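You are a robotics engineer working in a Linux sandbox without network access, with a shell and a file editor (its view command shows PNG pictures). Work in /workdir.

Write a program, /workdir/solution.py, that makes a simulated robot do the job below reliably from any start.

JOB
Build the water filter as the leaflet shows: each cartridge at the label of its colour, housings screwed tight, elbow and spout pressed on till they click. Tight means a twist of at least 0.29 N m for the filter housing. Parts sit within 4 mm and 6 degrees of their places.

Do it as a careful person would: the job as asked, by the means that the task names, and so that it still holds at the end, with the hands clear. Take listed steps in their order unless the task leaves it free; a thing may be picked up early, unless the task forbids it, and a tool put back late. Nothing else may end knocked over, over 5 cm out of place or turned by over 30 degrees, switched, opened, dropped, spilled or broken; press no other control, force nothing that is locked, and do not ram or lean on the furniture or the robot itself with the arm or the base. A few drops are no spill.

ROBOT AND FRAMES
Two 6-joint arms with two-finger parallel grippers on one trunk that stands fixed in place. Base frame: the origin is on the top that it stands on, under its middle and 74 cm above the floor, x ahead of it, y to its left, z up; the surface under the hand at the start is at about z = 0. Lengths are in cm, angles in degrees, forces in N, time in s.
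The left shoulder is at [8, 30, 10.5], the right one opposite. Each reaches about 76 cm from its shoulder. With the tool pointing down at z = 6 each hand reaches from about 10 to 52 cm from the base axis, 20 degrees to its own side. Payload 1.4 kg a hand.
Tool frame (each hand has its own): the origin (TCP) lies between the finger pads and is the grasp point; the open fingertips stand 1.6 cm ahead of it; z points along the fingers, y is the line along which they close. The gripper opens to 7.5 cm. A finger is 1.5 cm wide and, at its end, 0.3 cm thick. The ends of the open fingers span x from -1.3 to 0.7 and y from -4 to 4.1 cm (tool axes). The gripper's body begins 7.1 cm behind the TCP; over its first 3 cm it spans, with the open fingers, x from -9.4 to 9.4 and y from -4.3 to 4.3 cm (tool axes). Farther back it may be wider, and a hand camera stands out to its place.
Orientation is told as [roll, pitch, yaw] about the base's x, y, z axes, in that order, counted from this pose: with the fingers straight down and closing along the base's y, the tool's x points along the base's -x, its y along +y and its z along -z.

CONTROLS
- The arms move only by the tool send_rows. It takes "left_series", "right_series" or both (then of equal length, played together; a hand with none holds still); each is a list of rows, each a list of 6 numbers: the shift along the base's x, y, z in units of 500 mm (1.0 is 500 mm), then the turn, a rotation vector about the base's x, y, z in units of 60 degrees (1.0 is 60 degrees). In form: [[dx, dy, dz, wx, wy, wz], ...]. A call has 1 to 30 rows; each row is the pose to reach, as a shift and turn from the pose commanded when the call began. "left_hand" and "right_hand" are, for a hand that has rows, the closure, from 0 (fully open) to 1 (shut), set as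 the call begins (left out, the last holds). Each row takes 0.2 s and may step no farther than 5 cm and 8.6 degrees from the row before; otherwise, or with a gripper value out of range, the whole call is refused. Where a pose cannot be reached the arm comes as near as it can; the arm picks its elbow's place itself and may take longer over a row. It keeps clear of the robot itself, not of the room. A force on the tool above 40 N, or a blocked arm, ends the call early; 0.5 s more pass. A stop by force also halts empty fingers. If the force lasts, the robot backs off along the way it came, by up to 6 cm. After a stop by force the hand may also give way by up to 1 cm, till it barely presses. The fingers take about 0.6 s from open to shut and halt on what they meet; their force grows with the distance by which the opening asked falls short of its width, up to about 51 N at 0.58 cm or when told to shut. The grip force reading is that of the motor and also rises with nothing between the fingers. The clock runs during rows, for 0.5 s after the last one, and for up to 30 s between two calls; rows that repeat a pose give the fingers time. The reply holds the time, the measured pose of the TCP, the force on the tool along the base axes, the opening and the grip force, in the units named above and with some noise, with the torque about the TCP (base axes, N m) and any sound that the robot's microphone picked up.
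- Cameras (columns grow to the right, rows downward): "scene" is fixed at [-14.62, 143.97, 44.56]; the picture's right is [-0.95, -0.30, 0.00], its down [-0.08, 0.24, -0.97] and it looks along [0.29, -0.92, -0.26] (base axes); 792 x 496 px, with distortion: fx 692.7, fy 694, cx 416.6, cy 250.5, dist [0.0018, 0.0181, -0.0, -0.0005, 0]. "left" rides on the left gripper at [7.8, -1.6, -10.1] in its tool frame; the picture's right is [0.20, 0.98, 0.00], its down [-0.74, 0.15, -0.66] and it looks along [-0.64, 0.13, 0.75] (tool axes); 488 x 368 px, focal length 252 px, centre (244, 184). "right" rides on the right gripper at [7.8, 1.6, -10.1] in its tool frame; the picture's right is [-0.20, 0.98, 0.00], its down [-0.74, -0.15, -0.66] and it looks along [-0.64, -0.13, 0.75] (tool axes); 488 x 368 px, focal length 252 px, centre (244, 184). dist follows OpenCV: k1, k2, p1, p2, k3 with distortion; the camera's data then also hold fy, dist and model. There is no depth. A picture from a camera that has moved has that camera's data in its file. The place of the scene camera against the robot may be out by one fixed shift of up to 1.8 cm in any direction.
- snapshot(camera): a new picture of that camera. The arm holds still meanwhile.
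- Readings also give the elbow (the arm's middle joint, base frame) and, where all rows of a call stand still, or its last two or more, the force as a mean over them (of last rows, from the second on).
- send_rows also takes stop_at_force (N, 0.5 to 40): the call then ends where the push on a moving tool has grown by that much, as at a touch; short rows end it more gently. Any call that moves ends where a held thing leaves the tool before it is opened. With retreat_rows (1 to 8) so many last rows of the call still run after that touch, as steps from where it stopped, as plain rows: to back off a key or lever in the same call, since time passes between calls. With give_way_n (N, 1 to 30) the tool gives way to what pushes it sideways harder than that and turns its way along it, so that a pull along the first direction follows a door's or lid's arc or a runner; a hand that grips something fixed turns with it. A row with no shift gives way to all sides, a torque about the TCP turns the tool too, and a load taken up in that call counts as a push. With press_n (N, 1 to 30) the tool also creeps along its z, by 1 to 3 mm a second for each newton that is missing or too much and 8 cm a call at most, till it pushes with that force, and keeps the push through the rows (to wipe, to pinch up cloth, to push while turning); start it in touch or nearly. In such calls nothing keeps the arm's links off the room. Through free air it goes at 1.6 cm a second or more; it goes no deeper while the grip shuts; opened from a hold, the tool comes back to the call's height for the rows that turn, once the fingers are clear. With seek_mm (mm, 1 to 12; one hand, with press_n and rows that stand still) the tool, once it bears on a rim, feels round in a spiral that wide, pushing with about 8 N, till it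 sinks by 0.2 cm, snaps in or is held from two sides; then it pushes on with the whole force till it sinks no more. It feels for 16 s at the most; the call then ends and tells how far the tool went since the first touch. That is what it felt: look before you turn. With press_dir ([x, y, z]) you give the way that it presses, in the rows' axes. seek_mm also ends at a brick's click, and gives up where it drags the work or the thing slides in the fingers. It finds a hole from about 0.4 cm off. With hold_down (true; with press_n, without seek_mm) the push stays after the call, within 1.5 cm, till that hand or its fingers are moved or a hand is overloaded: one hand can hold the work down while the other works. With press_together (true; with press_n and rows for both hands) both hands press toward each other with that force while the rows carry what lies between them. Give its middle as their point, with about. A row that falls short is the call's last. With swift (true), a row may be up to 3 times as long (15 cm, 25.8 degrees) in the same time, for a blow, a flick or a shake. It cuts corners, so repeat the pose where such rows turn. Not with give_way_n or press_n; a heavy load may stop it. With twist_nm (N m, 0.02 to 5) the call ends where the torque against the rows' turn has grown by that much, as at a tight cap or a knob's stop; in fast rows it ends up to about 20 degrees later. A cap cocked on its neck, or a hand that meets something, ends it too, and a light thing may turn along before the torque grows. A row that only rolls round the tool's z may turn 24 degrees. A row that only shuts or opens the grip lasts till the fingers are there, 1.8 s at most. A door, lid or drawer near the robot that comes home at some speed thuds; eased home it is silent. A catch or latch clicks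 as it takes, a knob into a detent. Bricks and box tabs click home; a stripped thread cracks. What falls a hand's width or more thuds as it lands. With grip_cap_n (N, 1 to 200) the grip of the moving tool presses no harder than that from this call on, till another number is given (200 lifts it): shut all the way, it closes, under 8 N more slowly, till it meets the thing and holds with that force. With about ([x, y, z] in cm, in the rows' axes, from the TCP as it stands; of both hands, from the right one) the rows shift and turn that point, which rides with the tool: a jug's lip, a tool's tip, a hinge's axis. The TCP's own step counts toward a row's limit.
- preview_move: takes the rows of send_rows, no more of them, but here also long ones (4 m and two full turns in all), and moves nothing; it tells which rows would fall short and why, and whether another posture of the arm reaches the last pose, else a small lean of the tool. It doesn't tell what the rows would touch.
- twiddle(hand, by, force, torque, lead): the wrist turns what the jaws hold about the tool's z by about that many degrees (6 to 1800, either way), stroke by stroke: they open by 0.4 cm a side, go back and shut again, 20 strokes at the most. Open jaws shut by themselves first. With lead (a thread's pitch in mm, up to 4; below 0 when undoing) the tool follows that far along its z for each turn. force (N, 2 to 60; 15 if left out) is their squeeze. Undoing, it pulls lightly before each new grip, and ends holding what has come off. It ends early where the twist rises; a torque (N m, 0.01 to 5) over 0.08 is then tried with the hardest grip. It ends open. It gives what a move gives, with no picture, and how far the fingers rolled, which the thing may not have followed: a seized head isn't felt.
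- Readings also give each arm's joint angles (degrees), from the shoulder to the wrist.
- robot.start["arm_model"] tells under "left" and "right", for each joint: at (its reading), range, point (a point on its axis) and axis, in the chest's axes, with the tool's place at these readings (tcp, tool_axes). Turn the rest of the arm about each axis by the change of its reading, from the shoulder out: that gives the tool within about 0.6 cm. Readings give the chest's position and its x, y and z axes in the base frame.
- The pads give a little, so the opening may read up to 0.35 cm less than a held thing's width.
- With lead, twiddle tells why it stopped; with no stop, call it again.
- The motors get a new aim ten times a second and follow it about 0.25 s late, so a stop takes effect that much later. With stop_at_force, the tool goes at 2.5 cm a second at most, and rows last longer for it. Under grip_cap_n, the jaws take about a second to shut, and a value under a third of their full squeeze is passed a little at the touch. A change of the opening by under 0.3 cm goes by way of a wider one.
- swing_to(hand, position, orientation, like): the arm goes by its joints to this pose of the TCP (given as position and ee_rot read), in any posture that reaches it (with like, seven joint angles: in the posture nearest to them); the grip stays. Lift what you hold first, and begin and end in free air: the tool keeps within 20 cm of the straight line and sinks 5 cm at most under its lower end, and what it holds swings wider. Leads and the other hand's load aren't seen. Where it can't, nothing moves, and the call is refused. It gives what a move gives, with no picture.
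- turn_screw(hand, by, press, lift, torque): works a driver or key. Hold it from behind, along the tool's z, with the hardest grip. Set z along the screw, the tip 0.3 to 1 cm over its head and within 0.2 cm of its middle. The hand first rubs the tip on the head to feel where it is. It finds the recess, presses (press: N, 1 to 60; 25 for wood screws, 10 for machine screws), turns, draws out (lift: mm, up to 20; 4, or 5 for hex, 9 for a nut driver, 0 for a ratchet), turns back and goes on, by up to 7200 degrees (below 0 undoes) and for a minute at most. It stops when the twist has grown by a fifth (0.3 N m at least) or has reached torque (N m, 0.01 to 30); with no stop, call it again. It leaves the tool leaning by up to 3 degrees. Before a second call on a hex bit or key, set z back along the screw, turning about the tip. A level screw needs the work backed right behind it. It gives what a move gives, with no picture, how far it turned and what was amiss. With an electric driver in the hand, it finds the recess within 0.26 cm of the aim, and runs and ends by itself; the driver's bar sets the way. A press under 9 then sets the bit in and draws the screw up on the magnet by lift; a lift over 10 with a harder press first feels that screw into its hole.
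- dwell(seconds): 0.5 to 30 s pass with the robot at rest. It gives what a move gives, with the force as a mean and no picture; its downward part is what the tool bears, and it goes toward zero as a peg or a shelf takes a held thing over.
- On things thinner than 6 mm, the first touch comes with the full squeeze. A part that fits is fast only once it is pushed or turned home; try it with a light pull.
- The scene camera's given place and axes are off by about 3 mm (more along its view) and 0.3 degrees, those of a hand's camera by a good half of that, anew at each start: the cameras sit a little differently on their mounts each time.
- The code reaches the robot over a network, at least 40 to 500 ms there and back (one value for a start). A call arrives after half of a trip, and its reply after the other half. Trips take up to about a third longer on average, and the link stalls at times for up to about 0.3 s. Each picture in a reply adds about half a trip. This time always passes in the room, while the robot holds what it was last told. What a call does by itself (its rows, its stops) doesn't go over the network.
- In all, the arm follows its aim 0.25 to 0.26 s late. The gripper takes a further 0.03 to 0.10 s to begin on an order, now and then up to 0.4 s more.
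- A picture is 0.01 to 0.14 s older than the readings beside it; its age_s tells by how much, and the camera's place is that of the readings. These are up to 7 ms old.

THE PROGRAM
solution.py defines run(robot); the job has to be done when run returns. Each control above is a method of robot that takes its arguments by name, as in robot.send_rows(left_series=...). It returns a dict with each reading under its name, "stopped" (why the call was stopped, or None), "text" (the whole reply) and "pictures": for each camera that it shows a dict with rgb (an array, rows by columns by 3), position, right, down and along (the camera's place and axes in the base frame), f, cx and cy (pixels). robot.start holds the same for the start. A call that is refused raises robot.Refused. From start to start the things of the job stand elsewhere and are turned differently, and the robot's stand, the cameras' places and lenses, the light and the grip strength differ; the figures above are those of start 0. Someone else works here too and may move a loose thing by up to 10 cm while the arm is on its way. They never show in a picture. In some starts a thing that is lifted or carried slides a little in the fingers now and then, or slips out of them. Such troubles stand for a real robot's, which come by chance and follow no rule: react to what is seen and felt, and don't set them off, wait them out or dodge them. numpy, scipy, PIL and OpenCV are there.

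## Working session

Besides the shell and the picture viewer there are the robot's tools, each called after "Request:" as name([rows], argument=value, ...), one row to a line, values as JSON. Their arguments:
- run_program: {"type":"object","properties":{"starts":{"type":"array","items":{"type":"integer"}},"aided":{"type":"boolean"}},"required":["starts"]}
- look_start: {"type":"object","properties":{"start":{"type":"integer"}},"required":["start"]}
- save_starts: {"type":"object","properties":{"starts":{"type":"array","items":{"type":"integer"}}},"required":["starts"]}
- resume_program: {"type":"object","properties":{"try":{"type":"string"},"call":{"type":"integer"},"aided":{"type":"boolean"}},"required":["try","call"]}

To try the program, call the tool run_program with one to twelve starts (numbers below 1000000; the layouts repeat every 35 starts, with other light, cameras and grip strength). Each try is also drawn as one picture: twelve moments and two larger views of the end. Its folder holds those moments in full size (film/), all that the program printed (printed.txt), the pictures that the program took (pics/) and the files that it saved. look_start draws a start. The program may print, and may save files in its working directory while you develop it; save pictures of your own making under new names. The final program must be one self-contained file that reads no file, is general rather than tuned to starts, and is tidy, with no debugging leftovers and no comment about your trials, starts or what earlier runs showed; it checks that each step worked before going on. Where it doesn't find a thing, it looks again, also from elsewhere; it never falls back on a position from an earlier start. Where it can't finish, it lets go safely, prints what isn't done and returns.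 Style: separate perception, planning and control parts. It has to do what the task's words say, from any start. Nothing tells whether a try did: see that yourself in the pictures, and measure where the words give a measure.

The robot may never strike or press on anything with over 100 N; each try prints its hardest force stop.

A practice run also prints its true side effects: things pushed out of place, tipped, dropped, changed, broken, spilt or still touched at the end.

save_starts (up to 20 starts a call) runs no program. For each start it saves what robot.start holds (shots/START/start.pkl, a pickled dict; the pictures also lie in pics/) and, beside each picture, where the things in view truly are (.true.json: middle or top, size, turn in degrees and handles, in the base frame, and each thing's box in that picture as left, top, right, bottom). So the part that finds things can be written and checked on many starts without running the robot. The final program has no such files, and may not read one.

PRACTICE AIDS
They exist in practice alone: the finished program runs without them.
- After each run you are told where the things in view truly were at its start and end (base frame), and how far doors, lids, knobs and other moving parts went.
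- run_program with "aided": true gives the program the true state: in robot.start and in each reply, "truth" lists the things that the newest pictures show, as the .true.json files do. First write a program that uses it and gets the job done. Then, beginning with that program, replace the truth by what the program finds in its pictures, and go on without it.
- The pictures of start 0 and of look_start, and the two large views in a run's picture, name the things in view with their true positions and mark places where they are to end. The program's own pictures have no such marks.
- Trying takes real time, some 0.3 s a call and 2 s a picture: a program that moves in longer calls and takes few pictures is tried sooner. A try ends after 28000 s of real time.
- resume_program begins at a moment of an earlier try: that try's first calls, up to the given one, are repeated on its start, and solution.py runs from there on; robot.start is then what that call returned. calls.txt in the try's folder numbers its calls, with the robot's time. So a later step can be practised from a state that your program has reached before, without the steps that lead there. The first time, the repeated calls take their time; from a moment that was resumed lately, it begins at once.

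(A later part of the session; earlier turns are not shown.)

Request:
run_program(starts=[2,5,13,16,1,7,10,11,15,20,21,24], aided=true)

```text
start 2: the program ran to its end; ended at 1300 s after 712 calls; force stops 0; side effects: none; picture: runs/019_start2/film.png
truly, at the start (base frame, cm): filter manifold middle [24.5, 15.1, 4.1], turned 117.0 degrees; housing seal middle [25.5, 39.5, 1.7], turned -90.0 degrees; cartridge washer middle [45.0, 23.5, 1.6], turned -90.0 degrees; cream filter cartridge middle [23.4, 62.0, 1.9], turned 0.0 degrees; centring cap middle [25.6, -8.1, 1.6], turned 144.0 degrees; housing seal middle [35.0, 39.5, 1.7], turned -90.0 degrees; cartridge washer middle [45.0, 16.0, 1.6], turned -90.0 degrees; black filter cartridge middle [44.8, 55.9, 4.7], turned -109.0 degrees; centring cap middle [23.4, -21.2, 1.6], turned 128.0 degrees; housing seal middle [44.5, 39.5, 1.7], turned -90.0 degrees; cartridge washer middle [45.0, 8.5, 1.6], turned -90.0 degrees; orange filter cartridge middle [27.8, 51.7, 4.7], turned 73.0 degrees; centring cap middle [42.6, -22.7, 1.6], turned -16.0 degrees; filter housing middle [11.9, -10.7, 5.7], turned -175.0 degrees; filter housing middle [34.2, -10.8, 6.4], turned 14.0 degrees; filter housing middle [44.5, -14.0, 6.4], turned -90.0 degrees
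truly, at the end (base frame, cm): filter manifold middle [24.5, 15.2, 4.1], turned 117.0 degrees; cream filter cartridge middle [28.2, 7.8, 10.1], turned 33.0 degrees; centring cap middle [24.5, 15.2, 14.4], turned 153.0 degrees; black filter cartridge middle [24.5, 15.3, 10.2], turned 176.0 degrees; centring cap middle [28.3, 7.7, 14.3], turned 105.0 degrees; housing seal middle [45.1, 55.9, 1.0], turned -39.0 degrees; orange filter cartridge middle [20.6, 22.7, 10.2], turned 14.0 degrees; centring cap middle [20.7, 22.7, 14.4], turned 35.0 degrees; filter housing middle [24.5, 15.2, 10.1], turned -132.0 degrees; filter housing middle [28.3, 7.7, 10.1], turned 30.0 degrees; filter housing middle [20.7, 22.7, 10.1], turned -42.0 degrees; swan-neck spout middle [19.9, 28.9, 10.6], turned 116.0 degrees

start 5: the program ran to its end; ended at 1281 s after 674 calls; force stops 0; side effects: none; picture: runs/019_start5/film.png
truly, at the start (base frame, cm): filter manifold middle [21.9, 15.6, 4.1], turned 104.0 degrees; housing seal middle [20.5, 39.5, 1.7], turned -90.0 degrees; cartridge washer middle [40.0, 23.5, 1.6], turned -90.0 degrees; cream filter cartridge middle [28.1, 53.1, 4.7], turned -147.0 degrees; centring cap middle [19.3, -5.5, 1.6], turned -90.0 degrees; housing seal middle [30.0, 39.5, 1.7], turned -90.0 degrees; cartridge washer middle [40.0, 16.0, 1.6], turned -90.0 degrees; black filter cartridge middle [51.1, 48.5, 1.9], turned 91.0 degrees; centring cap middle [35.6, -23.8, 1.6], turned -170.0 degrees; housing seal middle [39.5, 39.5, 1.7], turned -90.0 degrees; cartridge washer middle [40.0, 8.5, 1.6], turned -90.0 degrees; orange filter cartridge middle [20.8, 56.1, 4.7], turned -105.0 degrees; centring cap middle [42.7, -12.1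, 1.6], turned -20.0 degrees; filter housing middle [11.0, -8.3, 5.7], turned 165.0 degrees; filter housing middle [25.0, -19.5, 6.4], turned 134.0 degrees; filter housing middle [30.0, -7.8, 6.4], turned 72.0 degrees
truly, at the end (base frame, cm): filter manifold middle [21.9, 15.7, 4.1], turned 104.0 degrees; housing seal middle [19.9, 23.9, 4.1], turned -69.0 degrees; cream filter cartridge middle [23.9, 7.5, 10.1], turned 114.0 degrees; centring cap middle [19.9, 23.9, 14.4], turned 66.0 degrees; housing seal middle [22.0, 15.7, 4.1], turned -148.0 degrees; black filter cartridge middle [21.9, 15.7, 10.2], turned -146.0 degrees; centring cap middle [21.9, 15.6, 14.4], turned -145.0 degrees; housing seal middle [24.0, 7.5, 4.1], turned -161.0 degrees; orange filter cartridge middle [19.9, 23.9, 10.2], turned 145.0 degrees; centring cap middle [23.9, 7.5, 14.3], turned -4.0 degrees; filter housing middle [19.9, 23.8, 10.1], turned -133.0 degrees; filter housing middle [21.9, 15.7, 10.1], turned 168.0 degrees; filter housing middle [23.9, 7.5, 10.1], turned 74.0 degrees; inlet elbow middle [25.5, 1.2, 5.9], turned 103.0 degrees; swan-neck spout middle [20.5, 30.1, 10.6], turned 104.0 degrees

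start 13: the program ran to its end; ended at 1288 s after 628 calls; force stops 0; side effects: none; picture: runs/019_start13/film.png
truly, at the start (base frame, cm): filter manifold middle [16.0, 6.9, 4.1], turned -96.0 degrees; housing seal middle [20.5, 29.5, 1.7], turned -90.0 degrees; cartridge washer middle [40.0, 13.5, 1.6], turned -90.0 degrees; cream filter cartridge middle [37.2, 45.1, 4.7], turned 90.0 degrees; centring cap middle [20.1, -19.6, 1.6], turned -78.0 degrees; housing seal middle [30.0, 29.5, 1.7], turned -90.0 degrees; cartridge washer middle [40.0, 6.0, 1.6], turned -90.0 degrees; black filter cartridge middle [43.7, 40.4, 4.7], turned -25.0 degrees; centring cap middle [39.4, -18.7, 1.6], turned 120.0 degrees; housing seal middle [39.5, 29.5, 1.7], turned -90.0 degrees; cartridge washer middle [40.0, -1.5, 1.6], turned -90.0 degrees; centring cap middle [33.7, -33.3, 1.6], turned -105.0 degrees; filter housing middle [25.3, -33.0, 6.4], turned 47.0 degrees; filter housing middle [30.0, -24.0, 6.4], turned -90.0 degrees; filter housing middle [33.4, -7.1, 6.4], turned -168.0 degrees; inlet elbow middle [42.3, 22.7, 2.4], turned 92.0 degrees
truly, at the end (base frame, cm): filter manifold middle [15.6, 6.8, 4.0], turned -96.0 degrees; housing seal middle [14.8, -1.6, 3.9], turned 152.0 degrees; cream filter cartridge middle [15.8, 15.2, 10.0], turned 27.0 degrees; centring cap middle [15.5, 15.2, 14.2], turned -49.0 degrees; housing seal middle [15.6, 6.8, 4.0], turned -79.0 degrees; black filter cartridge middle [15.0, 6.8, 10.0], turned -98.0 degrees; centring cap middle [14.6, 6.8, 14.2], turned -155.0 degrees; housing seal middle [16.4, 15.2, 4.1], turned -113.0 degrees; orange filter cartridge middle [14.2, -1.5, 9.9], turned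 67.0 degrees; centring cap middle [13.8, -1.5, 14.1], turned -110.0 degrees; filter housing middle [14.2, -1.5, 9.9], turned 160.0 degrees; filter housing middle [15.1, 6.8, 10.0], turned -14.0 degrees; filter housing middle [15.9, 15.2, 10.0], turned 150.0 degrees; inlet elbow middle [16.9, 21.6, 5.9], turned -95.0 degrees; swan-neck spout middle [11.6, -7.3, 10.1], turned -93.0 degrees

start 16: the program ran to its end; ended at 1163 s after 675 calls; force stops 0; side effects: none; picture: runs/019_start16/film.png
truly, at the start (base frame, cm): filter manifold middle [28.5, 6.0, 4.1], turned -90.0 degrees; housing seal middle [20.5, 29.5, 1.7], turned -90.0 degrees; cartridge washer middle [40.0, 13.5, 1.6], turned -90.0 degrees; cream filter cartridge middle [26.1, 38.1, 4.7], turned -31.0 degrees; centring cap middle [12.5, 3.9, 0.9], turned 142.0 degrees; housing seal middle [30.0, 29.5, 1.7], turned -90.0 degrees; cartridge washer middle [40.0, 6.0, 1.6], turned -90.0 degrees; black filter cartridge middle [41.5, 37.3, 4.7], turned -118.0 degrees; centring cap middle [17.7, 14.8, 1.6], turned -25.0 degrees; housing seal middle [39.5, 29.5, 1.7], turned -90.0 degrees; cartridge washer middle [40.0, -1.5, 1.6], turned -90.0 degrees; orange filter cartridge middle [13.2, 35.9, 4.4], turned -83.0 degrees; centring cap middle [40.9, -25.1, 1.6], turned 174.0 degrees; filter housing middle [11.4, -18.3, 5.7], turned -21.0 degrees; filter housing middle [30.1, -16.8, 6.4], turned 91.0 degrees; filter housing middle [32.2, -33.3, 6.4], turned -67.0 degrees
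truly, at the end (base frame, cm): filter manifold middle [28.5, 6.0, 4.1], turned -90.0 degrees; housing seal middle [28.5, -2.4, 4.1], turned 101.0 degrees; cream filter cartridge middle [28.4, 14.3, 10.1], turned -39.0 degrees; centring cap middle [28.5, -2.4, 14.4], turned -150.0 degrees; housing seal middle [28.6, 14.3, 4.1], turned -117.0 degrees; orange filter cartridge middle [28.5, -2.4, 10.2], turned 89.0 degrees; centring cap middle [28.4, 14.3, 14.3], turned -132.0 degrees; filter housing middle [28.5, -2.4, 10.1], turned -7.0 degrees; filter housing middle [28.5, 14.4, 10.1], turned 107.0 degrees; inlet elbow middle [28.5, 20.8, 5.9], turned -90.0 degrees; swan-neck spout middle [26.4, -8.3, 10.6], turned -91.0 degrees

start 1: the program ran to its end; ended at 1295 s after 729 calls; force stops 0; side effects: none; picture: runs/019_start1/film.png
truly, at the start (base frame, cm): filter manifold middle [33.5, 6.0, 4.1], turned -90.0 degrees; housing seal middle [25.5, 29.5, 1.7], turned -90.0 degrees; cartridge washer middle [45.0, 13.5, 1.6], turned -90.0 degrees; cream filter cartridge middle [29.1, 38.6, 4.7], turned -76.0 degrees; centring cap middle [15.2, -9.8, 0.9], turned 147.0 degrees; housing seal middle [35.0, 29.5, 1.7], turned -90.0 degrees; cartridge washer middle [45.0, 6.0, 1.6], turned -90.0 degrees; black filter cartridge middle [40.9, 39.8, 4.7], turned 28.0 degrees; centring cap middle [16.2, -1.4, 0.9], turned 55.0 degrees; housing seal middle [44.5, 29.5, 1.7], turned -90.0 degrees; cartridge washer middle [45.0, -1.5, 1.6], turned -90.0 degrees; orange filter cartridge middle [22.4, 36.6, 4.7], turned -161.0 degrees; centring cap middle [59.3, -19.9, 0.9], turned 168.0 degrees; filter housing middle [35.3, -21.7, 6.4], turned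 -106.0 degrees; filter housing middle [37.4, -31.2, 6.5], turned -33.0 degrees; filter housing middle [43.5, -16.7, 6.4], turned -103.0 degrees
truly, at the end (base frame, cm): filter manifold middle [33.5, 6.0, 4.1], turned -90.0 degrees; housing seal middle [33.5, -2.4, 4.1], turned -31.0 degrees; cream filter cartridge middle [33.5, 14.4, 10.1], turned -130.0 degrees; centring cap middle [33.5, 6.1, 14.4], turned 176.0 degrees; housing seal middle [33.5, 6.0, 4.1], turned -124.0 degrees; cartridge washer middle [33.5, 6.0, 5.9], turned -116.0 degrees; black filter cartridge middle [33.5, 6.1, 10.2], turned -33.0 degrees; centring cap middle [33.5, 14.4, 14.3], turned 97.0 degrees; housing seal middle [33.5, 14.4, 4.1], turned -114.0 degrees; orange filter cartridge middle [33.5, -2.4, 10.2], turned 102.0 degrees; centring cap middle [33.5, -2.4, 14.4], turned 144.0 degrees; filter housing middle [33.5, 14.4, 10.1], turned -73.0 degrees; filter housing middle [33.5, -2.4, 10.1], turned 10.0 degrees; filter housing middle [33.5, 6.0, 10.1], turned -130.0 degrees; inlet elbow middle [33.5, 20.9, 5.9], turned -92.0 degrees; swan-neck spout middle [31.4, -8.3, 10.6], turned -91.0 degrees

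start 7: the program ran to its end; ended at 1328 s after 709 calls; force stops 0; side effects: none; picture: runs/019_start7/film.png
truly, at the start (base frame, cm): filter manifold middle [33.5, -4.0, 4.1], turned -90.0 degrees; housing seal middle [25.5, 19.5, 1.7], turned -90.0 degrees; cartridge washer middle [45.0, 3.5, 1.6], turned -90.0 degrees; cream filter cartridge middle [38.1, 27.1, 4.7], turned -148.0 degrees; centring cap middle [24.0, -14.8, 1.6], turned 95.0 degrees; housing seal middle [35.0, 19.5, 1.7], turned -90.0 degrees; cartridge washer middle [45.0, -4.0, 1.6], turned -90.0 degrees; black filter cartridge middle [50.4, 43.5, 1.9], turned 172.0 degrees; centring cap middle [13.5, -14.9, 0.9], turned -169.0 degrees; housing seal middle [44.5, 19.5, 1.7], turned -90.0 degrees; cartridge washer middle [45.0, -11.5, 1.6], turned -90.0 degrees; orange filter cartridge middle [22.5, 29.7, 4.7], turned -55.0 degrees; centring cap middle [23.8, -1.2, 1.6], turned 149.0 degrees; filter housing middle [21.3, -42.7, 6.4], turned 114.0 degrees; filter housing middle [36.3, -29.9, 6.4], turned 65.0 degrees; filter housing middle [44.6, -31.2, 6.4], turned -86.0 degrees
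truly, at the end (base frame, cm): filter manifold middle [33.5, -4.0, 4.1], turned -90.0 degrees; housing seal middle [33.5, -4.0, 4.1], turned -117.0 degrees; cream filter cartridge middle [33.5, 4.4, 10.1], turned -177.0 degrees; centring cap middle [33.4, -12.4, 14.4], turned 108.0 degrees; housing seal middle [33.5, -12.4, 4.1], turned -178.0 degrees; black filter cartridge middle [33.5, -4.0, 10.2], turned -72.0 degrees; centring cap middle [33.4, 4.4, 14.3], turned -113.0 degrees; housing seal middle [33.5, 4.4, 4.1], turned -105.0 degrees; orange filter cartridge middle [33.5, -12.4, 10.2], turned -141.0 degrees; centring cap middle [33.5, -4.0, 14.4], turned 149.0 degrees; filter housing middle [33.5, -12.4, 10.1], turned -155.0 degrees; filter housing middle [33.5, 4.4, 10.1], turned 108.0 degrees; filter housing middle [33.5, -4.0, 10.1], turned -48.0 degrees; inlet elbow middle [33.5, 10.8, 5.9], turned -90.0 degrees; swan-neck spout middle [31.4, -18.3, 10.6], turned -91.0 degrees

start 10: the program ran to its end; ended at 784 s after 463 calls; force stops 0; side effects: none; picture: runs/019_start10/film.png
truly, at the start (base frame, cm): filter manifold middle [15.6, 12.4, 3.8], turned -178.0 degrees; housing seal middle [25.5, 29.5, 1.7], turned -90.0 degrees; cartridge washer middle [45.0, 13.5, 1.6], turned -90.0 degrees; cream filter cartridge middle [34.1, 53.4, 1.9], turned -174.0 degrees; centring cap middle [40.0, 5.3, 1.6], turned 1.0 degrees; housing seal middle [35.0, 29.5, 1.7], turned -90.0 degrees; cartridge washer middle [45.0, 6.0, 1.6], turned -90.0 degrees; black filter cartridge middle [49.3, 52.6, 1.9], turned 174.0 degrees; centring cap middle [42.5, -33.3, 1.6], turned 6.0 degrees; housing seal middle [44.5, 29.5, 1.7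], turned -90.0 degrees; cartridge washer middle [45.0, -1.5, 1.6], turned -90.0 degrees; orange filter cartridge middle [29.2, 41.2, 4.7], turned -90.0 degrees; centring cap middle [9.5, -12.2, 0.9], turned 166.0 degrees; filter housing middle [27.1, -28.5, 6.4], turned -162.0 degrees; filter housing middle [35.4, -20.1, 6.4], turned 71.0 degrees; filter housing middle [44.8, -20.3, 6.4], turned -93.0 degrees
truly, at the end (base frame, cm): filter manifold middle [16.8, 10.7, 3.8], turned 172.0 degrees; housing seal middle [25.1, 9.5, 4.1], turned -128.0 degrees; cream filter cartridge middle [24.9, 9.4, 10.1], turned -97.0 degrees; centring cap middle [24.8, 9.5, 14.3], turned -1.0 degrees; housing seal middle [16.7, 10.7, 3.9], turned -148.0 degrees; black filter cartridge middle [16.6, 10.7, 9.9], turned 149.0 degrees; centring cap middle [8.1, 11.9, 13.8], turned 61.0 degrees; orange filter cartridge middle [8.3, 11.9, 9.6], turned 150.0 degrees; centring cap middle [16.4, 10.7, 14.1], turned -176.0 degrees; filter housing middle [27.1, -28.5, 6.4], turned -162.0 degrees; filter housing middle [24.9, 9.5, 10.1], turned 108.0 degrees; filter housing middle [44.8, -20.3, 6.4], turned -93.0 degrees; inlet elbow middle [49.9, 21.5, 2.4], turned -98.0 degrees; swan-neck spout middle [47.0, -6.2, 1.8], turned 0.0 degrees

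start 11: the program ran to its end; ended at 1584 s after 978 calls; force stops 0; side effects: none; picture: runs/019_start11/film.png
truly, at the start (base frame, cm): filter manifold middle [33.5, -4.0, 4.1], turned -90.0 degrees; housing seal middle [25.5, 19.5, 1.7], turned -90.0 degrees; cream filter cartridge middle [45.3, 43.3, 1.9], turned -172.0 degrees; centring cap middle [27.4, -26.3, 1.6], turned -38.0 degrees; housing seal middle [35.0, 19.5, 1.7], turned -90.0 degrees; cartridge washer middle [45.0, -4.0, 1.6], turned -90.0 degrees; black filter cartridge middle [54.3, 40.1, 4.0], turned -64.0 degrees; centring cap middle [16.5, -16.0, 0.9], turned -49.0 degrees; housing seal middle [44.5, 19.5, 1.7], turned -90.0 degrees; cartridge washer middle [45.0, -11.5, 1.6], turned -90.0 degrees; orange filter cartridge middle [26.3, 33.7, 4.7], turned 138.0 degrees; centring cap middle [52.6, -30.5, 1.3], turned -109.0 degrees; filter housing middle [24.7, -43.1, 6.4], turned 91.0 degrees; filter housing middle [38.1, -32.6, 6.4], turned 115.0 degrees; filter housing middle [49.0, -42.4, 6.4], turned -25.0 degrees; inlet elbow middle [45.5, 12.5, 2.4], turned 105.0 degrees
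truly, at the end (base frame, cm): filter manifold middle [33.5, -4.0, 4.1], turned -90.0 degrees; housing seal middle [33.5, -4.0, 4.1], turned -116.0 degrees; cream filter cartridge middle [33.5, 4.4, 10.1], turned -53.0 degrees; centring cap middle [33.5, -4.0, 14.4], turned -17.0 degrees; housing seal middle [33.5, 4.4, 4.1], turned -111.0 degrees; black filter cartridge middle [33.5, -4.0, 10.2], turned -66.0 degrees; centring cap middle [33.5, 4.4, 14.3], turned -121.0 degrees; filter housing middle [33.5, -4.0, 10.1], turned -178.0 degrees; filter housing middle [33.5, 4.4, 10.1], turned 122.0 degrees; inlet elbow middle [33.5, 10.9, 5.9], turned -89.0 degrees

start 15: the program ran to its end; ended at 1199 s after 647 calls; force stops 0; side effects: none; picture: runs/019_start15/film.png
truly, at the start (base frame, cm): filter manifold middle [28.5, 16.0, 4.1], turned -90.0 degrees; housing seal middle [20.5, 39.5, 1.7], turned -90.0 degrees; cartridge washer middle [40.0, 23.5, 1.6], turned -90.0 degrees; cream filter cartridge middle [24.5, 53.2, 4.7], turned 91.0 degrees; centring cap middle [15.3, 1.1, 1.6], turned 44.0 degrees; housing seal middle [30.0, 39.5, 1.7], turned -90.0 degrees; cartridge washer middle [40.0, 16.0, 1.6], turned -90.0 degrees; black filter cartridge middle [46.2, 62.3, 1.9], turned 161.0 degrees; centring cap middle [46.3, -17.3, 1.6], turned 114.0 degrees; housing seal middle [39.5, 39.5, 1.7], turned -90.0 degrees; cartridge washer middle [40.0, 8.5, 1.6], turned -90.0 degrees; orange filter cartridge middle [27.5, 64.7, 4.0], turned 107.0 degrees; centring cap middle [19.1, 11.4, 1.6], turned 13.0 degrees; filter housing middle [11.9, -11.6, 6.1], turned 128.0 degrees; filter housing middle [28.6, -21.8, 6.4], turned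 92.0 degrees; filter housing middle [30.4, -13.3, 6.4], turned -67.0 degrees
truly, at the end (base frame, cm): filter manifold middle [28.5, 16.1, 4.1], turned -90.0 degrees; housing seal middle [28.5, 7.6, 4.1], turned -174.0 degrees; cream filter cartridge middle [28.5, 24.5, 10.1], turned 15.0 degrees; centring cap middle [28.5, 24.5, 14.3], turned 95.0 degrees; housing seal middle [28.5, 24.4, 4.1], turned -129.0 degrees; black filter cartridge middle [28.5, 16.1, 10.2], turned -73.0 degrees; centring cap middle [28.4, 7.7, 14.4], turned 151.0 degrees; housing seal middle [28.5, 16.0, 4.1], turned -141.0 degrees; orange filter cartridge middle [28.5, 7.7, 10.2], turned -7.0 degrees; centring cap middle [28.4, 16.0, 14.4], turned 110.0 degrees; filter housing middle [28.5, 16.1, 10.1], turned -165.0 degrees; filter housing middle [28.5, 7.7, 10.1], turned 118.0 degrees; filter housing middle [28.5, 24.5, 10.1], turned -25.0 degrees; inlet elbow middle [28.5, 30.9, 5.9], turned -90.0 degrees; swan-neck spout middle [26.4, 1.7, 10.6], turned -90.0 degrees

start 20: the program ran to its end; ended at 1462 s after 794 calls; force stops 0; side effects: none; picture: runs/019_start20/film.png
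truly, at the start (base frame, cm): filter manifold middle [30.9, 17.8, 4.1], turned 89.0 degrees; housing seal middle [25.5, 39.5, 1.7], turned -90.0 degrees; cartridge washer middle [45.0, 23.5, 1.6], turned -90.0 degrees; cream filter cartridge middle [29.1, 63.9, 4.0], turned -113.0 degrees; centring cap middle [20.2, 7.2, 1.6], turned -165.0 degrees; housing seal middle [35.0, 39.5, 1.7], turned -90.0 degrees; cartridge washer middle [45.0, 16.0, 1.6], turned -90.0 degrees; black filter cartridge middle [47.5, 50.1, 4.7], turned -116.0 degrees; centring cap middle [11.2, -2.4, 0.9], turned -136.0 degrees; housing seal middle [44.5, 39.5, 1.7], turned -90.0 degrees; cartridge washer middle [45.0, 8.5, 1.6], turned -90.0 degrees; orange filter cartridge middle [20.9, 54.6, 4.7], turned 70.0 degrees; centring cap middle [40.8, -23.5, 1.6], turned 120.0 degrees; filter housing middle [25.2, -19.2, 6.4], turned -77.0 degrees; filter housing middle [43.6, -10.7, 6.4], turned 138.0 degrees; filter housing middle [61.6, -10.4, 5.7], turned -167.0 degrees
truly, at the end (base frame, cm): filter manifold middle [30.9, 17.9, 4.1], turned 88.0 degrees; housing seal middle [30.7, 9.5, 4.1], turned -152.0 degrees; cream filter cartridge middle [30.7, 9.5, 10.1], turned 155.0 degrees; centring cap middle [30.9, 17.9, 14.4], turned 178.0 degrees; housing seal middle [30.8, 17.9, 4.1], turned -138.0 degrees; black filter cartridge middle [30.9, 17.9, 10.2], turned -160.0 degrees; centring cap middle [30.7, 9.5, 14.3], turned -78.0 degrees; housing seal middle [31.1, 26.3, 4.1], turned -99.0 degrees; orange filter cartridge middle [31.2, 26.3, 10.2], turned 5.0 degrees; centring cap middle [31.1, 26.3, 14.4], turned 161.0 degrees; filter housing middle [30.7, 9.5, 10.1], turned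 -52.0 degrees; filter housing middle [30.9, 17.9, 10.1], turned 149.0 degrees; filter housing middle [31.1, 26.3, 10.1], turned -102.0 degrees; inlet elbow middle [30.5, 3.0, 5.9], turned 85.0 degrees; swan-neck spout middle [33.3, 32.1, 10.6], turned 88.0 degrees

start 21: the program ran to its end; ended at 1158 s after 700 calls; force stops 0; side effects: none; picture: runs/019_start21/film.png
truly, at the start (base frame, cm): filter manifold middle [28.5, 11.0, 4.1], turned -90.0 degrees; housing seal middle [20.5, 34.5, 1.7], turned -90.0 degrees; cartridge washer middle [40.0, 18.5, 1.6], turned -90.0 degrees; cream filter cartridge middle [36.6, 58.7, 1.9], turned 0.0 degrees; centring cap middle [16.4, 7.1, 1.6], turned 86.0 degrees; housing seal middle [30.0, 34.5, 1.7], turned -90.0 degrees; cartridge washer middle [40.0, 11.0, 1.6], turned -90.0 degrees; black filter cartridge middle [52.0, 39.1, 1.9], turned 95.0 degrees; centring cap middle [43.0, -28.1, 1.6], turned 20.0 degrees; housing seal middle [39.5, 34.5, 1.7], turned -90.0 degrees; cartridge washer middle [40.0, 3.5, 1.6], turned -90.0 degrees; orange filter cartridge middle [28.5, 57.4, 1.9], turned -2.0 degrees; centring cap middle [18.8, -2.5, 1.6], turned 60.0 degrees; filter housing middle [13.2, -21.3, 6.2], turned -82.0 degrees; filter housing middle [23.4, -22.0, 6.4], turned -65.0 degrees; filter housing middle [41.8, -17.6, 6.4], turned -55.0 degrees
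truly, at the end (base frame, cm): filter manifold middle [28.5, 11.0, 4.1], turned -90.0 degrees; housing seal middle [28.5, 2.7, 4.1], turned -149.0 degrees; cream filter cartridge middle [28.5, 19.4, 10.1], turned 100.0 degrees; centring cap middle [28.5, 19.4, 14.3], turned 121.0 degrees; housing seal middle [28.5, 19.5, 4.1], turned -125.0 degrees; black filter cartridge middle [28.5, 11.0, 10.2], turned 121.0 degrees; centring cap middle [28.4, 2.6, 14.4], turned 76.0 degrees; housing seal middle [28.5, 11.0, 4.1], turned -143.0 degrees; orange filter cartridge middle [28.5, 2.7, 10.2], turned 31.0 degrees; centring cap middle [28.5, 11.1, 14.4], turned 56.0 degrees; filter housing middle [28.5, 2.6, 10.1], turned 22.0 degrees; filter housing middle [28.5, 19.4, 10.1], turned -32.0 degrees; filter housing middle [28.5, 11.0, 10.1], turned -11.0 degrees; inlet elbow middle [28.5, 25.9, 5.9], turned -88.0 degrees; swan-neck spout middle [26.4, -3.2, 10.6], turned -92.0 degrees

start 24: the program ran to its end; ended at 1252 s after 695 calls; force stops 0; side effects: none; picture: runs/019_start24/film.png
truly, at the start (base frame, cm): filter manifold middle [24.7, 15.3, 4.1], turned -104.0 degrees; housing seal middle [25.5, 39.5, 1.7], turned -90.0 degrees; cartridge washer middle [45.0, 23.5, 1.6], turned -90.0 degrees; cream filter cartridge middle [32.2, 63.6, 4.0], turned 122.0 degrees; centring cap middle [43.3, -13.1, 1.6], turned -31.0 degrees; housing seal middle [35.0, 39.5, 1.7], turned -90.0 degrees; cartridge washer middle [45.0, 16.0, 1.6], turned -90.0 degrees; black filter cartridge middle [57.1, 52.3, 1.9], turned -81.0 degrees; centring cap middle [37.8, 16.7, 1.6], turned 165.0 degrees; housing seal middle [44.5, 39.5, 1.7], turned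 -90.0 degrees; cartridge washer middle [45.0, 8.5, 1.6], turned -90.0 degrees; orange filter cartridge middle [24.0, 46.3, 4.7], turned -162.0 degrees; centring cap middle [25.5, -8.9, 1.6], turned -175.0 degrees; filter housing middle [3.7, -10.0, 5.7], turned 81.0 degrees; filter housing middle [29.3, -16.5, 6.4], turned 99.0 degrees; filter housing middle [38.3, -23.5, 6.4], turned -104.0 degrees
truly, at the end (base frame, cm): filter manifold middle [24.6, 15.3, 4.1], turned -104.0 degrees; housing seal middle [22.6, 7.1, 4.1], turned 151.0 degrees; cream filter cartridge middle [26.7, 23.3, 10.1], turned 109.0 degrees; centring cap middle [26.8, 23.3, 14.3], turned -5.0 degrees; housing seal middle [26.8, 23.4, 4.1], turned -124.0 degrees; black filter cartridge middle [24.7, 15.3, 10.2], turned 136.0 degrees; centring cap middle [24.7, 15.3, 14.4], turned 164.0 degrees; housing seal middle [44.1, 36.0, 1.0], turned -97.0 degrees; orange filter cartridge middle [22.6, 7.1, 10.2], turned 37.0 degrees; centring cap middle [22.6, 7.1, 14.4], turned -139.0 degrees; filter housing middle [22.6, 7.1, 10.1], turned 176.0 degrees; filter housing middle [26.7, 23.4, 10.1], turned 125.0 degrees; filter housing middle [24.6, 15.3, 10.1], turned -40.0 degrees; inlet elbow middle [28.4, 29.6, 5.9], turned -110.0 degrees; swan-neck spout middle [19.1, 1.9, 10.6], turned -104.0 degrees
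```

```bash
cd /workdir && ./summ 019; cat ll
```

```text
== runs/019_start1 186 pics; END cpu 51    mem 256 MB wall 41 | misses:  3 spout 4 washer 
   the right arm was stopped in row 9 (right hand): the held thing left the tool; the commanded pose is now the measured one. @733
   The filter is built. @1242
== runs/019_start10 125 pics; END cpu 46    mem 245 MB wall 20 | misses: 
   the right arm has met something. @724,727,729,731,733,735,737,739,741,743
   Giving up the right arm has met something @744
   While getting clear: the right arm has met something. @751,754,756
   Not done: housing at station 1, housing at station 2, housing at station 3, elbow at IN, spout at OUT. @757
== runs/019_start11 253 pics; END cpu 75    mem 246 MB wall 47 | misses:  17 seal 1 spout 1 washer 
   the seal doesn't sit right. @284
   the right arm was stopped in row 4 (right hand): the held thing left the tool; the commanded pose is now the measured one. @305
   the right arm was stopped in row 3 (right hand): the held thing left the tool; the commanded pose is now the measured one. @307
   the seal isn't in the fingers. @309
   the seal doesn't sit right. @359
   the seal isn't where it was. @374
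   no way is found to mount the seal. @408
   the left arm was stopped in row 3 (left hand): the held thing left the tool; the commanded pose is now the measured one. @525
   the seal isn't in the fingers. @527
   The filter is built. @1656
== runs/019_start13 160 pics; END cpu 39    mem 257 MB wall 46 | misses:  1 cap 1 spout 
   The filter is built. @1052
== runs/019_start15 170 pics; END cpu 43    mem 258 MB wall 41 | misses: 
   The filter is built. @1081
== runs/019_start16 171 pics; END cpu 41    mem 242 MB wall 40 | misses:  1 housing 
   the left arm was stopped in row 5 (left hand): the held thing left the tool; the commanded pose is now the measured one. @101
   The filter is built. @1177
== runs/019_start2 182 pics; END cpu 50    mem 261 MB wall 42 | misses:  3 seal 1 spout 
   The filter is built. @1236
== runs/019_start20 200 pics; END cpu 49    mem 261 MB wall 50 | misses:  4 cap 5 elbow 9 housing 2 seal 
   The filter is built. @1332
== runs/019_start21 185 pics; END cpu 51    mem 260 MB wall 40 | misses: 
   the left arm was stopped in row 14 (left hand): the held thing left the tool; the commanded pose is now the measured one. @642
   The filter is built. @1213
== runs/019_start24 171 pics; END cpu 50    mem 270 MB wall 39 | misses:  1 spout 
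   the left arm was stopped in row 10 (left hand): the held thing left the tool; the commanded pose is now the measured one. @102
   the left arm was stopped in row 7 (left hand): the held thing left the tool; the commanded pose is now the measured one. @402
   The filter is built. @1206
== runs/019_start5 175 pics; END cpu 45    mem 258 MB wall 40 | misses:  1 elbow 
   The filter is built. @1142
== runs/019_start7 173 pics; END cpu 44    mem 246 MB wall 44 | misses:  7 elbow 
   the seal doesn't sit right. @176
   The filter is built. @1194
#!/bin/bash
# ll run a b : compact log by line numbers
sed -n "$2,$3p" runs/$1/log.txt | grep -v 'sup 0.00 n 0' | sed "s/send //; s/'//g; s/  */ /g; s/\(hand: 0\...\)[0-9]*/\1/; s/, /,/g; s/the commanded pose is now the measured one/CM/; s/ at \[[^]]*\]//; s/{stop_at_force: \([0-9]*\)}/S\1/; s/ tyaw [-0-9.]*//; s/ snap .*/s/" | ( [ -z "$T" ] && sed 's/ T \[[^]]*\]//' || cat ) | tr '\n' '~' | sed 's/s~ fit/s fit/g' | tr '~' '\n' | cut -c1-${W:-170}
```

```bash
cd /workdir && grep -n "MOVE seal\|SITS seal" runs/019_start2/log.txt runs/019_start24/log.txt; ./ll 019_start24 80 135
```

```text
runs/019_start2/log.txt:41:MOVE seal left tilt -0 cost 0.6 [35.27 39.42  1.67] -> [28.52  7.57  4.  ] station 1
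runs/019_start2/log.txt:82:   SITS seal True [-0.01 -0.01  0.04 -0.05  0.65 -0.  ]
runs/019_start2/log.txt:85:MOVE seal left tilt -0 cost 0.6 [25.66 39.44  1.67] -> [24.55 15.06  3.99] station 2
runs/019_start2/log.txt:125:   SITS seal True [ 0.02 -0.01  0.01 -1.13  0.85 -0.  ]
runs/019_start2/log.txt:128:MOVE seal left tilt -0 cost 0.8 [44.67 39.41  1.67] -> [20.79 22.67  4.11] station 3
runs/019_start2/log.txt:199:   SITS seal True [-0.06 -0.09  0.21  0.01 -0.    0.  ]
runs/019_start24/log.txt:41:MOVE seal left tilt -0 cost 0.6 [34.99 39.49  1.67] -> [26.76 23.44  3.91] station 1
runs/019_start24/log.txt:82:   SITS seal True [-0.02  0.02  0.06  0.65 -0.46 -0.  ]
runs/019_start24/log.txt:85:MOVE seal left tilt -0 cost 0.6 [44.53 39.5   1.66] -> [24.71 15.29  3.99] station 2
runs/019_start24/log.txt:113:   SITS seal True [-0.01 -0.02  0.05 -0.39  0.9  -0.  ]
runs/019_start24/log.txt:116:MOVE seal left tilt -0 cost 2.2 [25.54 39.51  1.67] -> [22.76  7.17  3.95] station 3
runs/019_start24/log.txt:160:   SITS seal True [-0.   -0.05  0.04 -0.39 -1.03 -0.  ]
 fit manifold sup 0.85 n 303 moved [-0.06 -0.02 0.06] turn 0.1 tilt 0.3 err [ 0.01 -0.01 0.1 ] ttilt 0 [0.7,7.5]
 fit seal sup 0.96 n 51 moved [0.03 0.02 0.06] turn 0.8 tilt 0.6 err [-0.03 -0.04 0.1 ] ttilt 0 [3.9,4.4]
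 SITS seal True [-0.02 0.02 0.06 0.65 -0.46 -0. ]
=== ADVANCE seal 2 call 64 cpu 17
 mem 270 MB wall 3
MOVE seal left tilt -0 cost 0.6 [44.53 39.5 1.66] -> [24.71 15.29 3.99] station 2
#65 t135 l n15 {left_hand: 0.01} [44.58,39.65,11.46] F [8.2,2.2,1.7] w 7.41 0.1 
#66s fit seal sup 0.89 n 85 moved [-0.04 0.1 0.06] turn 0.1 tilt 0.2 err [-0.01 0.1 0.02] ttilt 0 [1.4,1.9]
#67 t137 l n7 [44.36,39.68,6.8] F [5.0,0.6,1.8] w 7.41 0.1 
#68s fit seal sup 0.91 n 87 moved [-0.03 0.07 -0.01] turn 0.1 tilt 0.1 err [-0.01 0.1 -0.04] ttilt 0 [1.4,1.9]
#69 t139 l n5 [44.51,39.72,3.68] F [1.0,0.3,2.2] w 7.41 0.1 
#70 t140 l n3 [44.38,39.67,2.86] F [0.3,-0.2,1.8] w 7.41 0.1 
#71 t143 l n3 {grip_cap_n: 5,left_hand: 1.0} [44.49,39.65,2.79] F [6.1,1.5,1.4] w 4.64 0.9 
#72 t144 l n2 {left_hand: 1.0} [44.42,39.73,2.74] F [2.8,0.0,0.8] w 3.05 4.6 
#73 t145 l n2 {left_hand: 1.0} [44.43,39.72,2.76] F [2.3,0.5,2.9] w 2.81 5.6 
#74 t146 l n2 {left_hand: 1.0} [44.43,39.73,2.77] F [1.6,0.4,0.4] w 2.8 5.4 
#75 t148 l n5 [44.42,39.73,5.05] F [-0.1,-0.2,-1.5] w 2.8 5.4 
#76s fit seal sup 0.92 n 82 moved [-0.02 0.02 -0.12] turn 3.4 tilt 3.5 err [-0.02 0.04 -0.07] ttilt 4 [3.4,4.5]
#77 t150 l n16 [40.49,27.05,12.43] F [-7.2,-0.1,-3.0] w 1.79 0.1 stopped in row 10 (left hand): the held thing left the tool; CM
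PRINT Trying again: the left arm was stopped in row 10 (left hand): the held thing left the tool; CM.
#78 t152 l n3 {left_hand: 0.01} [40.63,27.1,12.34] F [-0.8,0.1,-1.7] w 7.41 0.1 
#79 t154 l n6 [42.44,27.0,17.04] F [-6.5,1.5,-4.9] w 7.41 0.1 
=== ADVANCE seal 2 call 79 cpu 17
 mem 270 MB wall 3
#80 t158 l n17 {left_hand: 0.96} [34.7,17.58,24.13] F [-1.0,1.4,-3.1] w 0.0 29.9 
#81s
#82 t164 l n24 {left_hand: 0.96} [32.71,38.27,25.35] F [0.3,-0.8,-0.7] w 0.4 0.0 
#83s
#84 t168 l n12 {left_hand: 0.96} [23.18,35.36,20.85] F [0.5,-1.0,1.9] w 0.4 0.1 
#85s
 SITS seal True [-0.01 -0.02 0.05 -0.39 0.9 -0. ]
=== ADVANCE seal 1 call 85 cpu 18
 mem 270 MB wall 4
MOVE seal left tilt -0 cost 2.2 [25.54 39.51 1.67] -> [22.76 7.17 3.95] station 3
#86 t173 l n17 {left_hand: 0.01} [25.78,39.65,14.46] F [2.5,0.2,2.3] w 7.36 0.0 
#87s fit seal sup 0.87 n 84 moved [-0.01 0.02 0.09] turn 0.1 tilt 0.1 err [0.03 0.04 0.06] ttilt 0 [1.4,1.9]
#88 t176 l n9 [25.74,39.69,6.91] F [0.1,-0.5,1.2] w 7.36 0.1 
#89s fit seal sup 0.86 n 82 moved [-0.07 0.01 0.07] turn 0.1 tilt 0.1 err [-0.02 0.03 0.05] ttilt 0 [1.4,1.9]
#90 t178 l n5 [25.62,39.71,3.24] F [0.1,-0.1,1.0] w 7.36 0.1 
#91 t179 l n2 [25.62,39.7,2.61] F [0.6,-0.6,2.3] w 7.36 0.0 
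#92 t180 l n2 [25.43,39.68,2.47] F [0.5,-0.6,-0.1] w 7.36 0.1 
#93 t181 l n3 {grip_cap_n: 5,left_hand: 1.0} [25.4,39.66,2.48] F [-2.2,-0.9,-0.2] w 5.9 0.1 
#94 t182 l n2 {left_hand: 1.0} [25.42,39.67,2.5] F [2.2,0.5,-0.7] w 4.16 1.2 
#95 t184 l n2 {left_hand: 1.0} [25.41,39.68,2.51] F [1.5,0.3,-0.7] w 2.83 5.4 
#96 t185 l n2 {left_hand: 1.0} [25.41,39.68,2.51] F [1.5,-0.1,-0.6] w 2.83 5.0 
#97 t186 l n5 [25.47,39.69,4.98] F [-0.7,0.0,-2.3] w 2.83 4.9 
#98s fit seal sup 0.93 n 82 moved [-0.01 0.03 -0. ] turn 1.9 tilt 1.9 err [-0.08 0.02 0.12] ttilt 0 [3.8,4.4]
#99 t190 l n15 [30.6,24.59,14.4] F [-2.2,2.0,-2.9] w 2.83 5.2 
#100 t194 l n14 [22.92,6.75,8.98] F [0.5,1.3,1.4] w 2.83 4.6 
#101s
```

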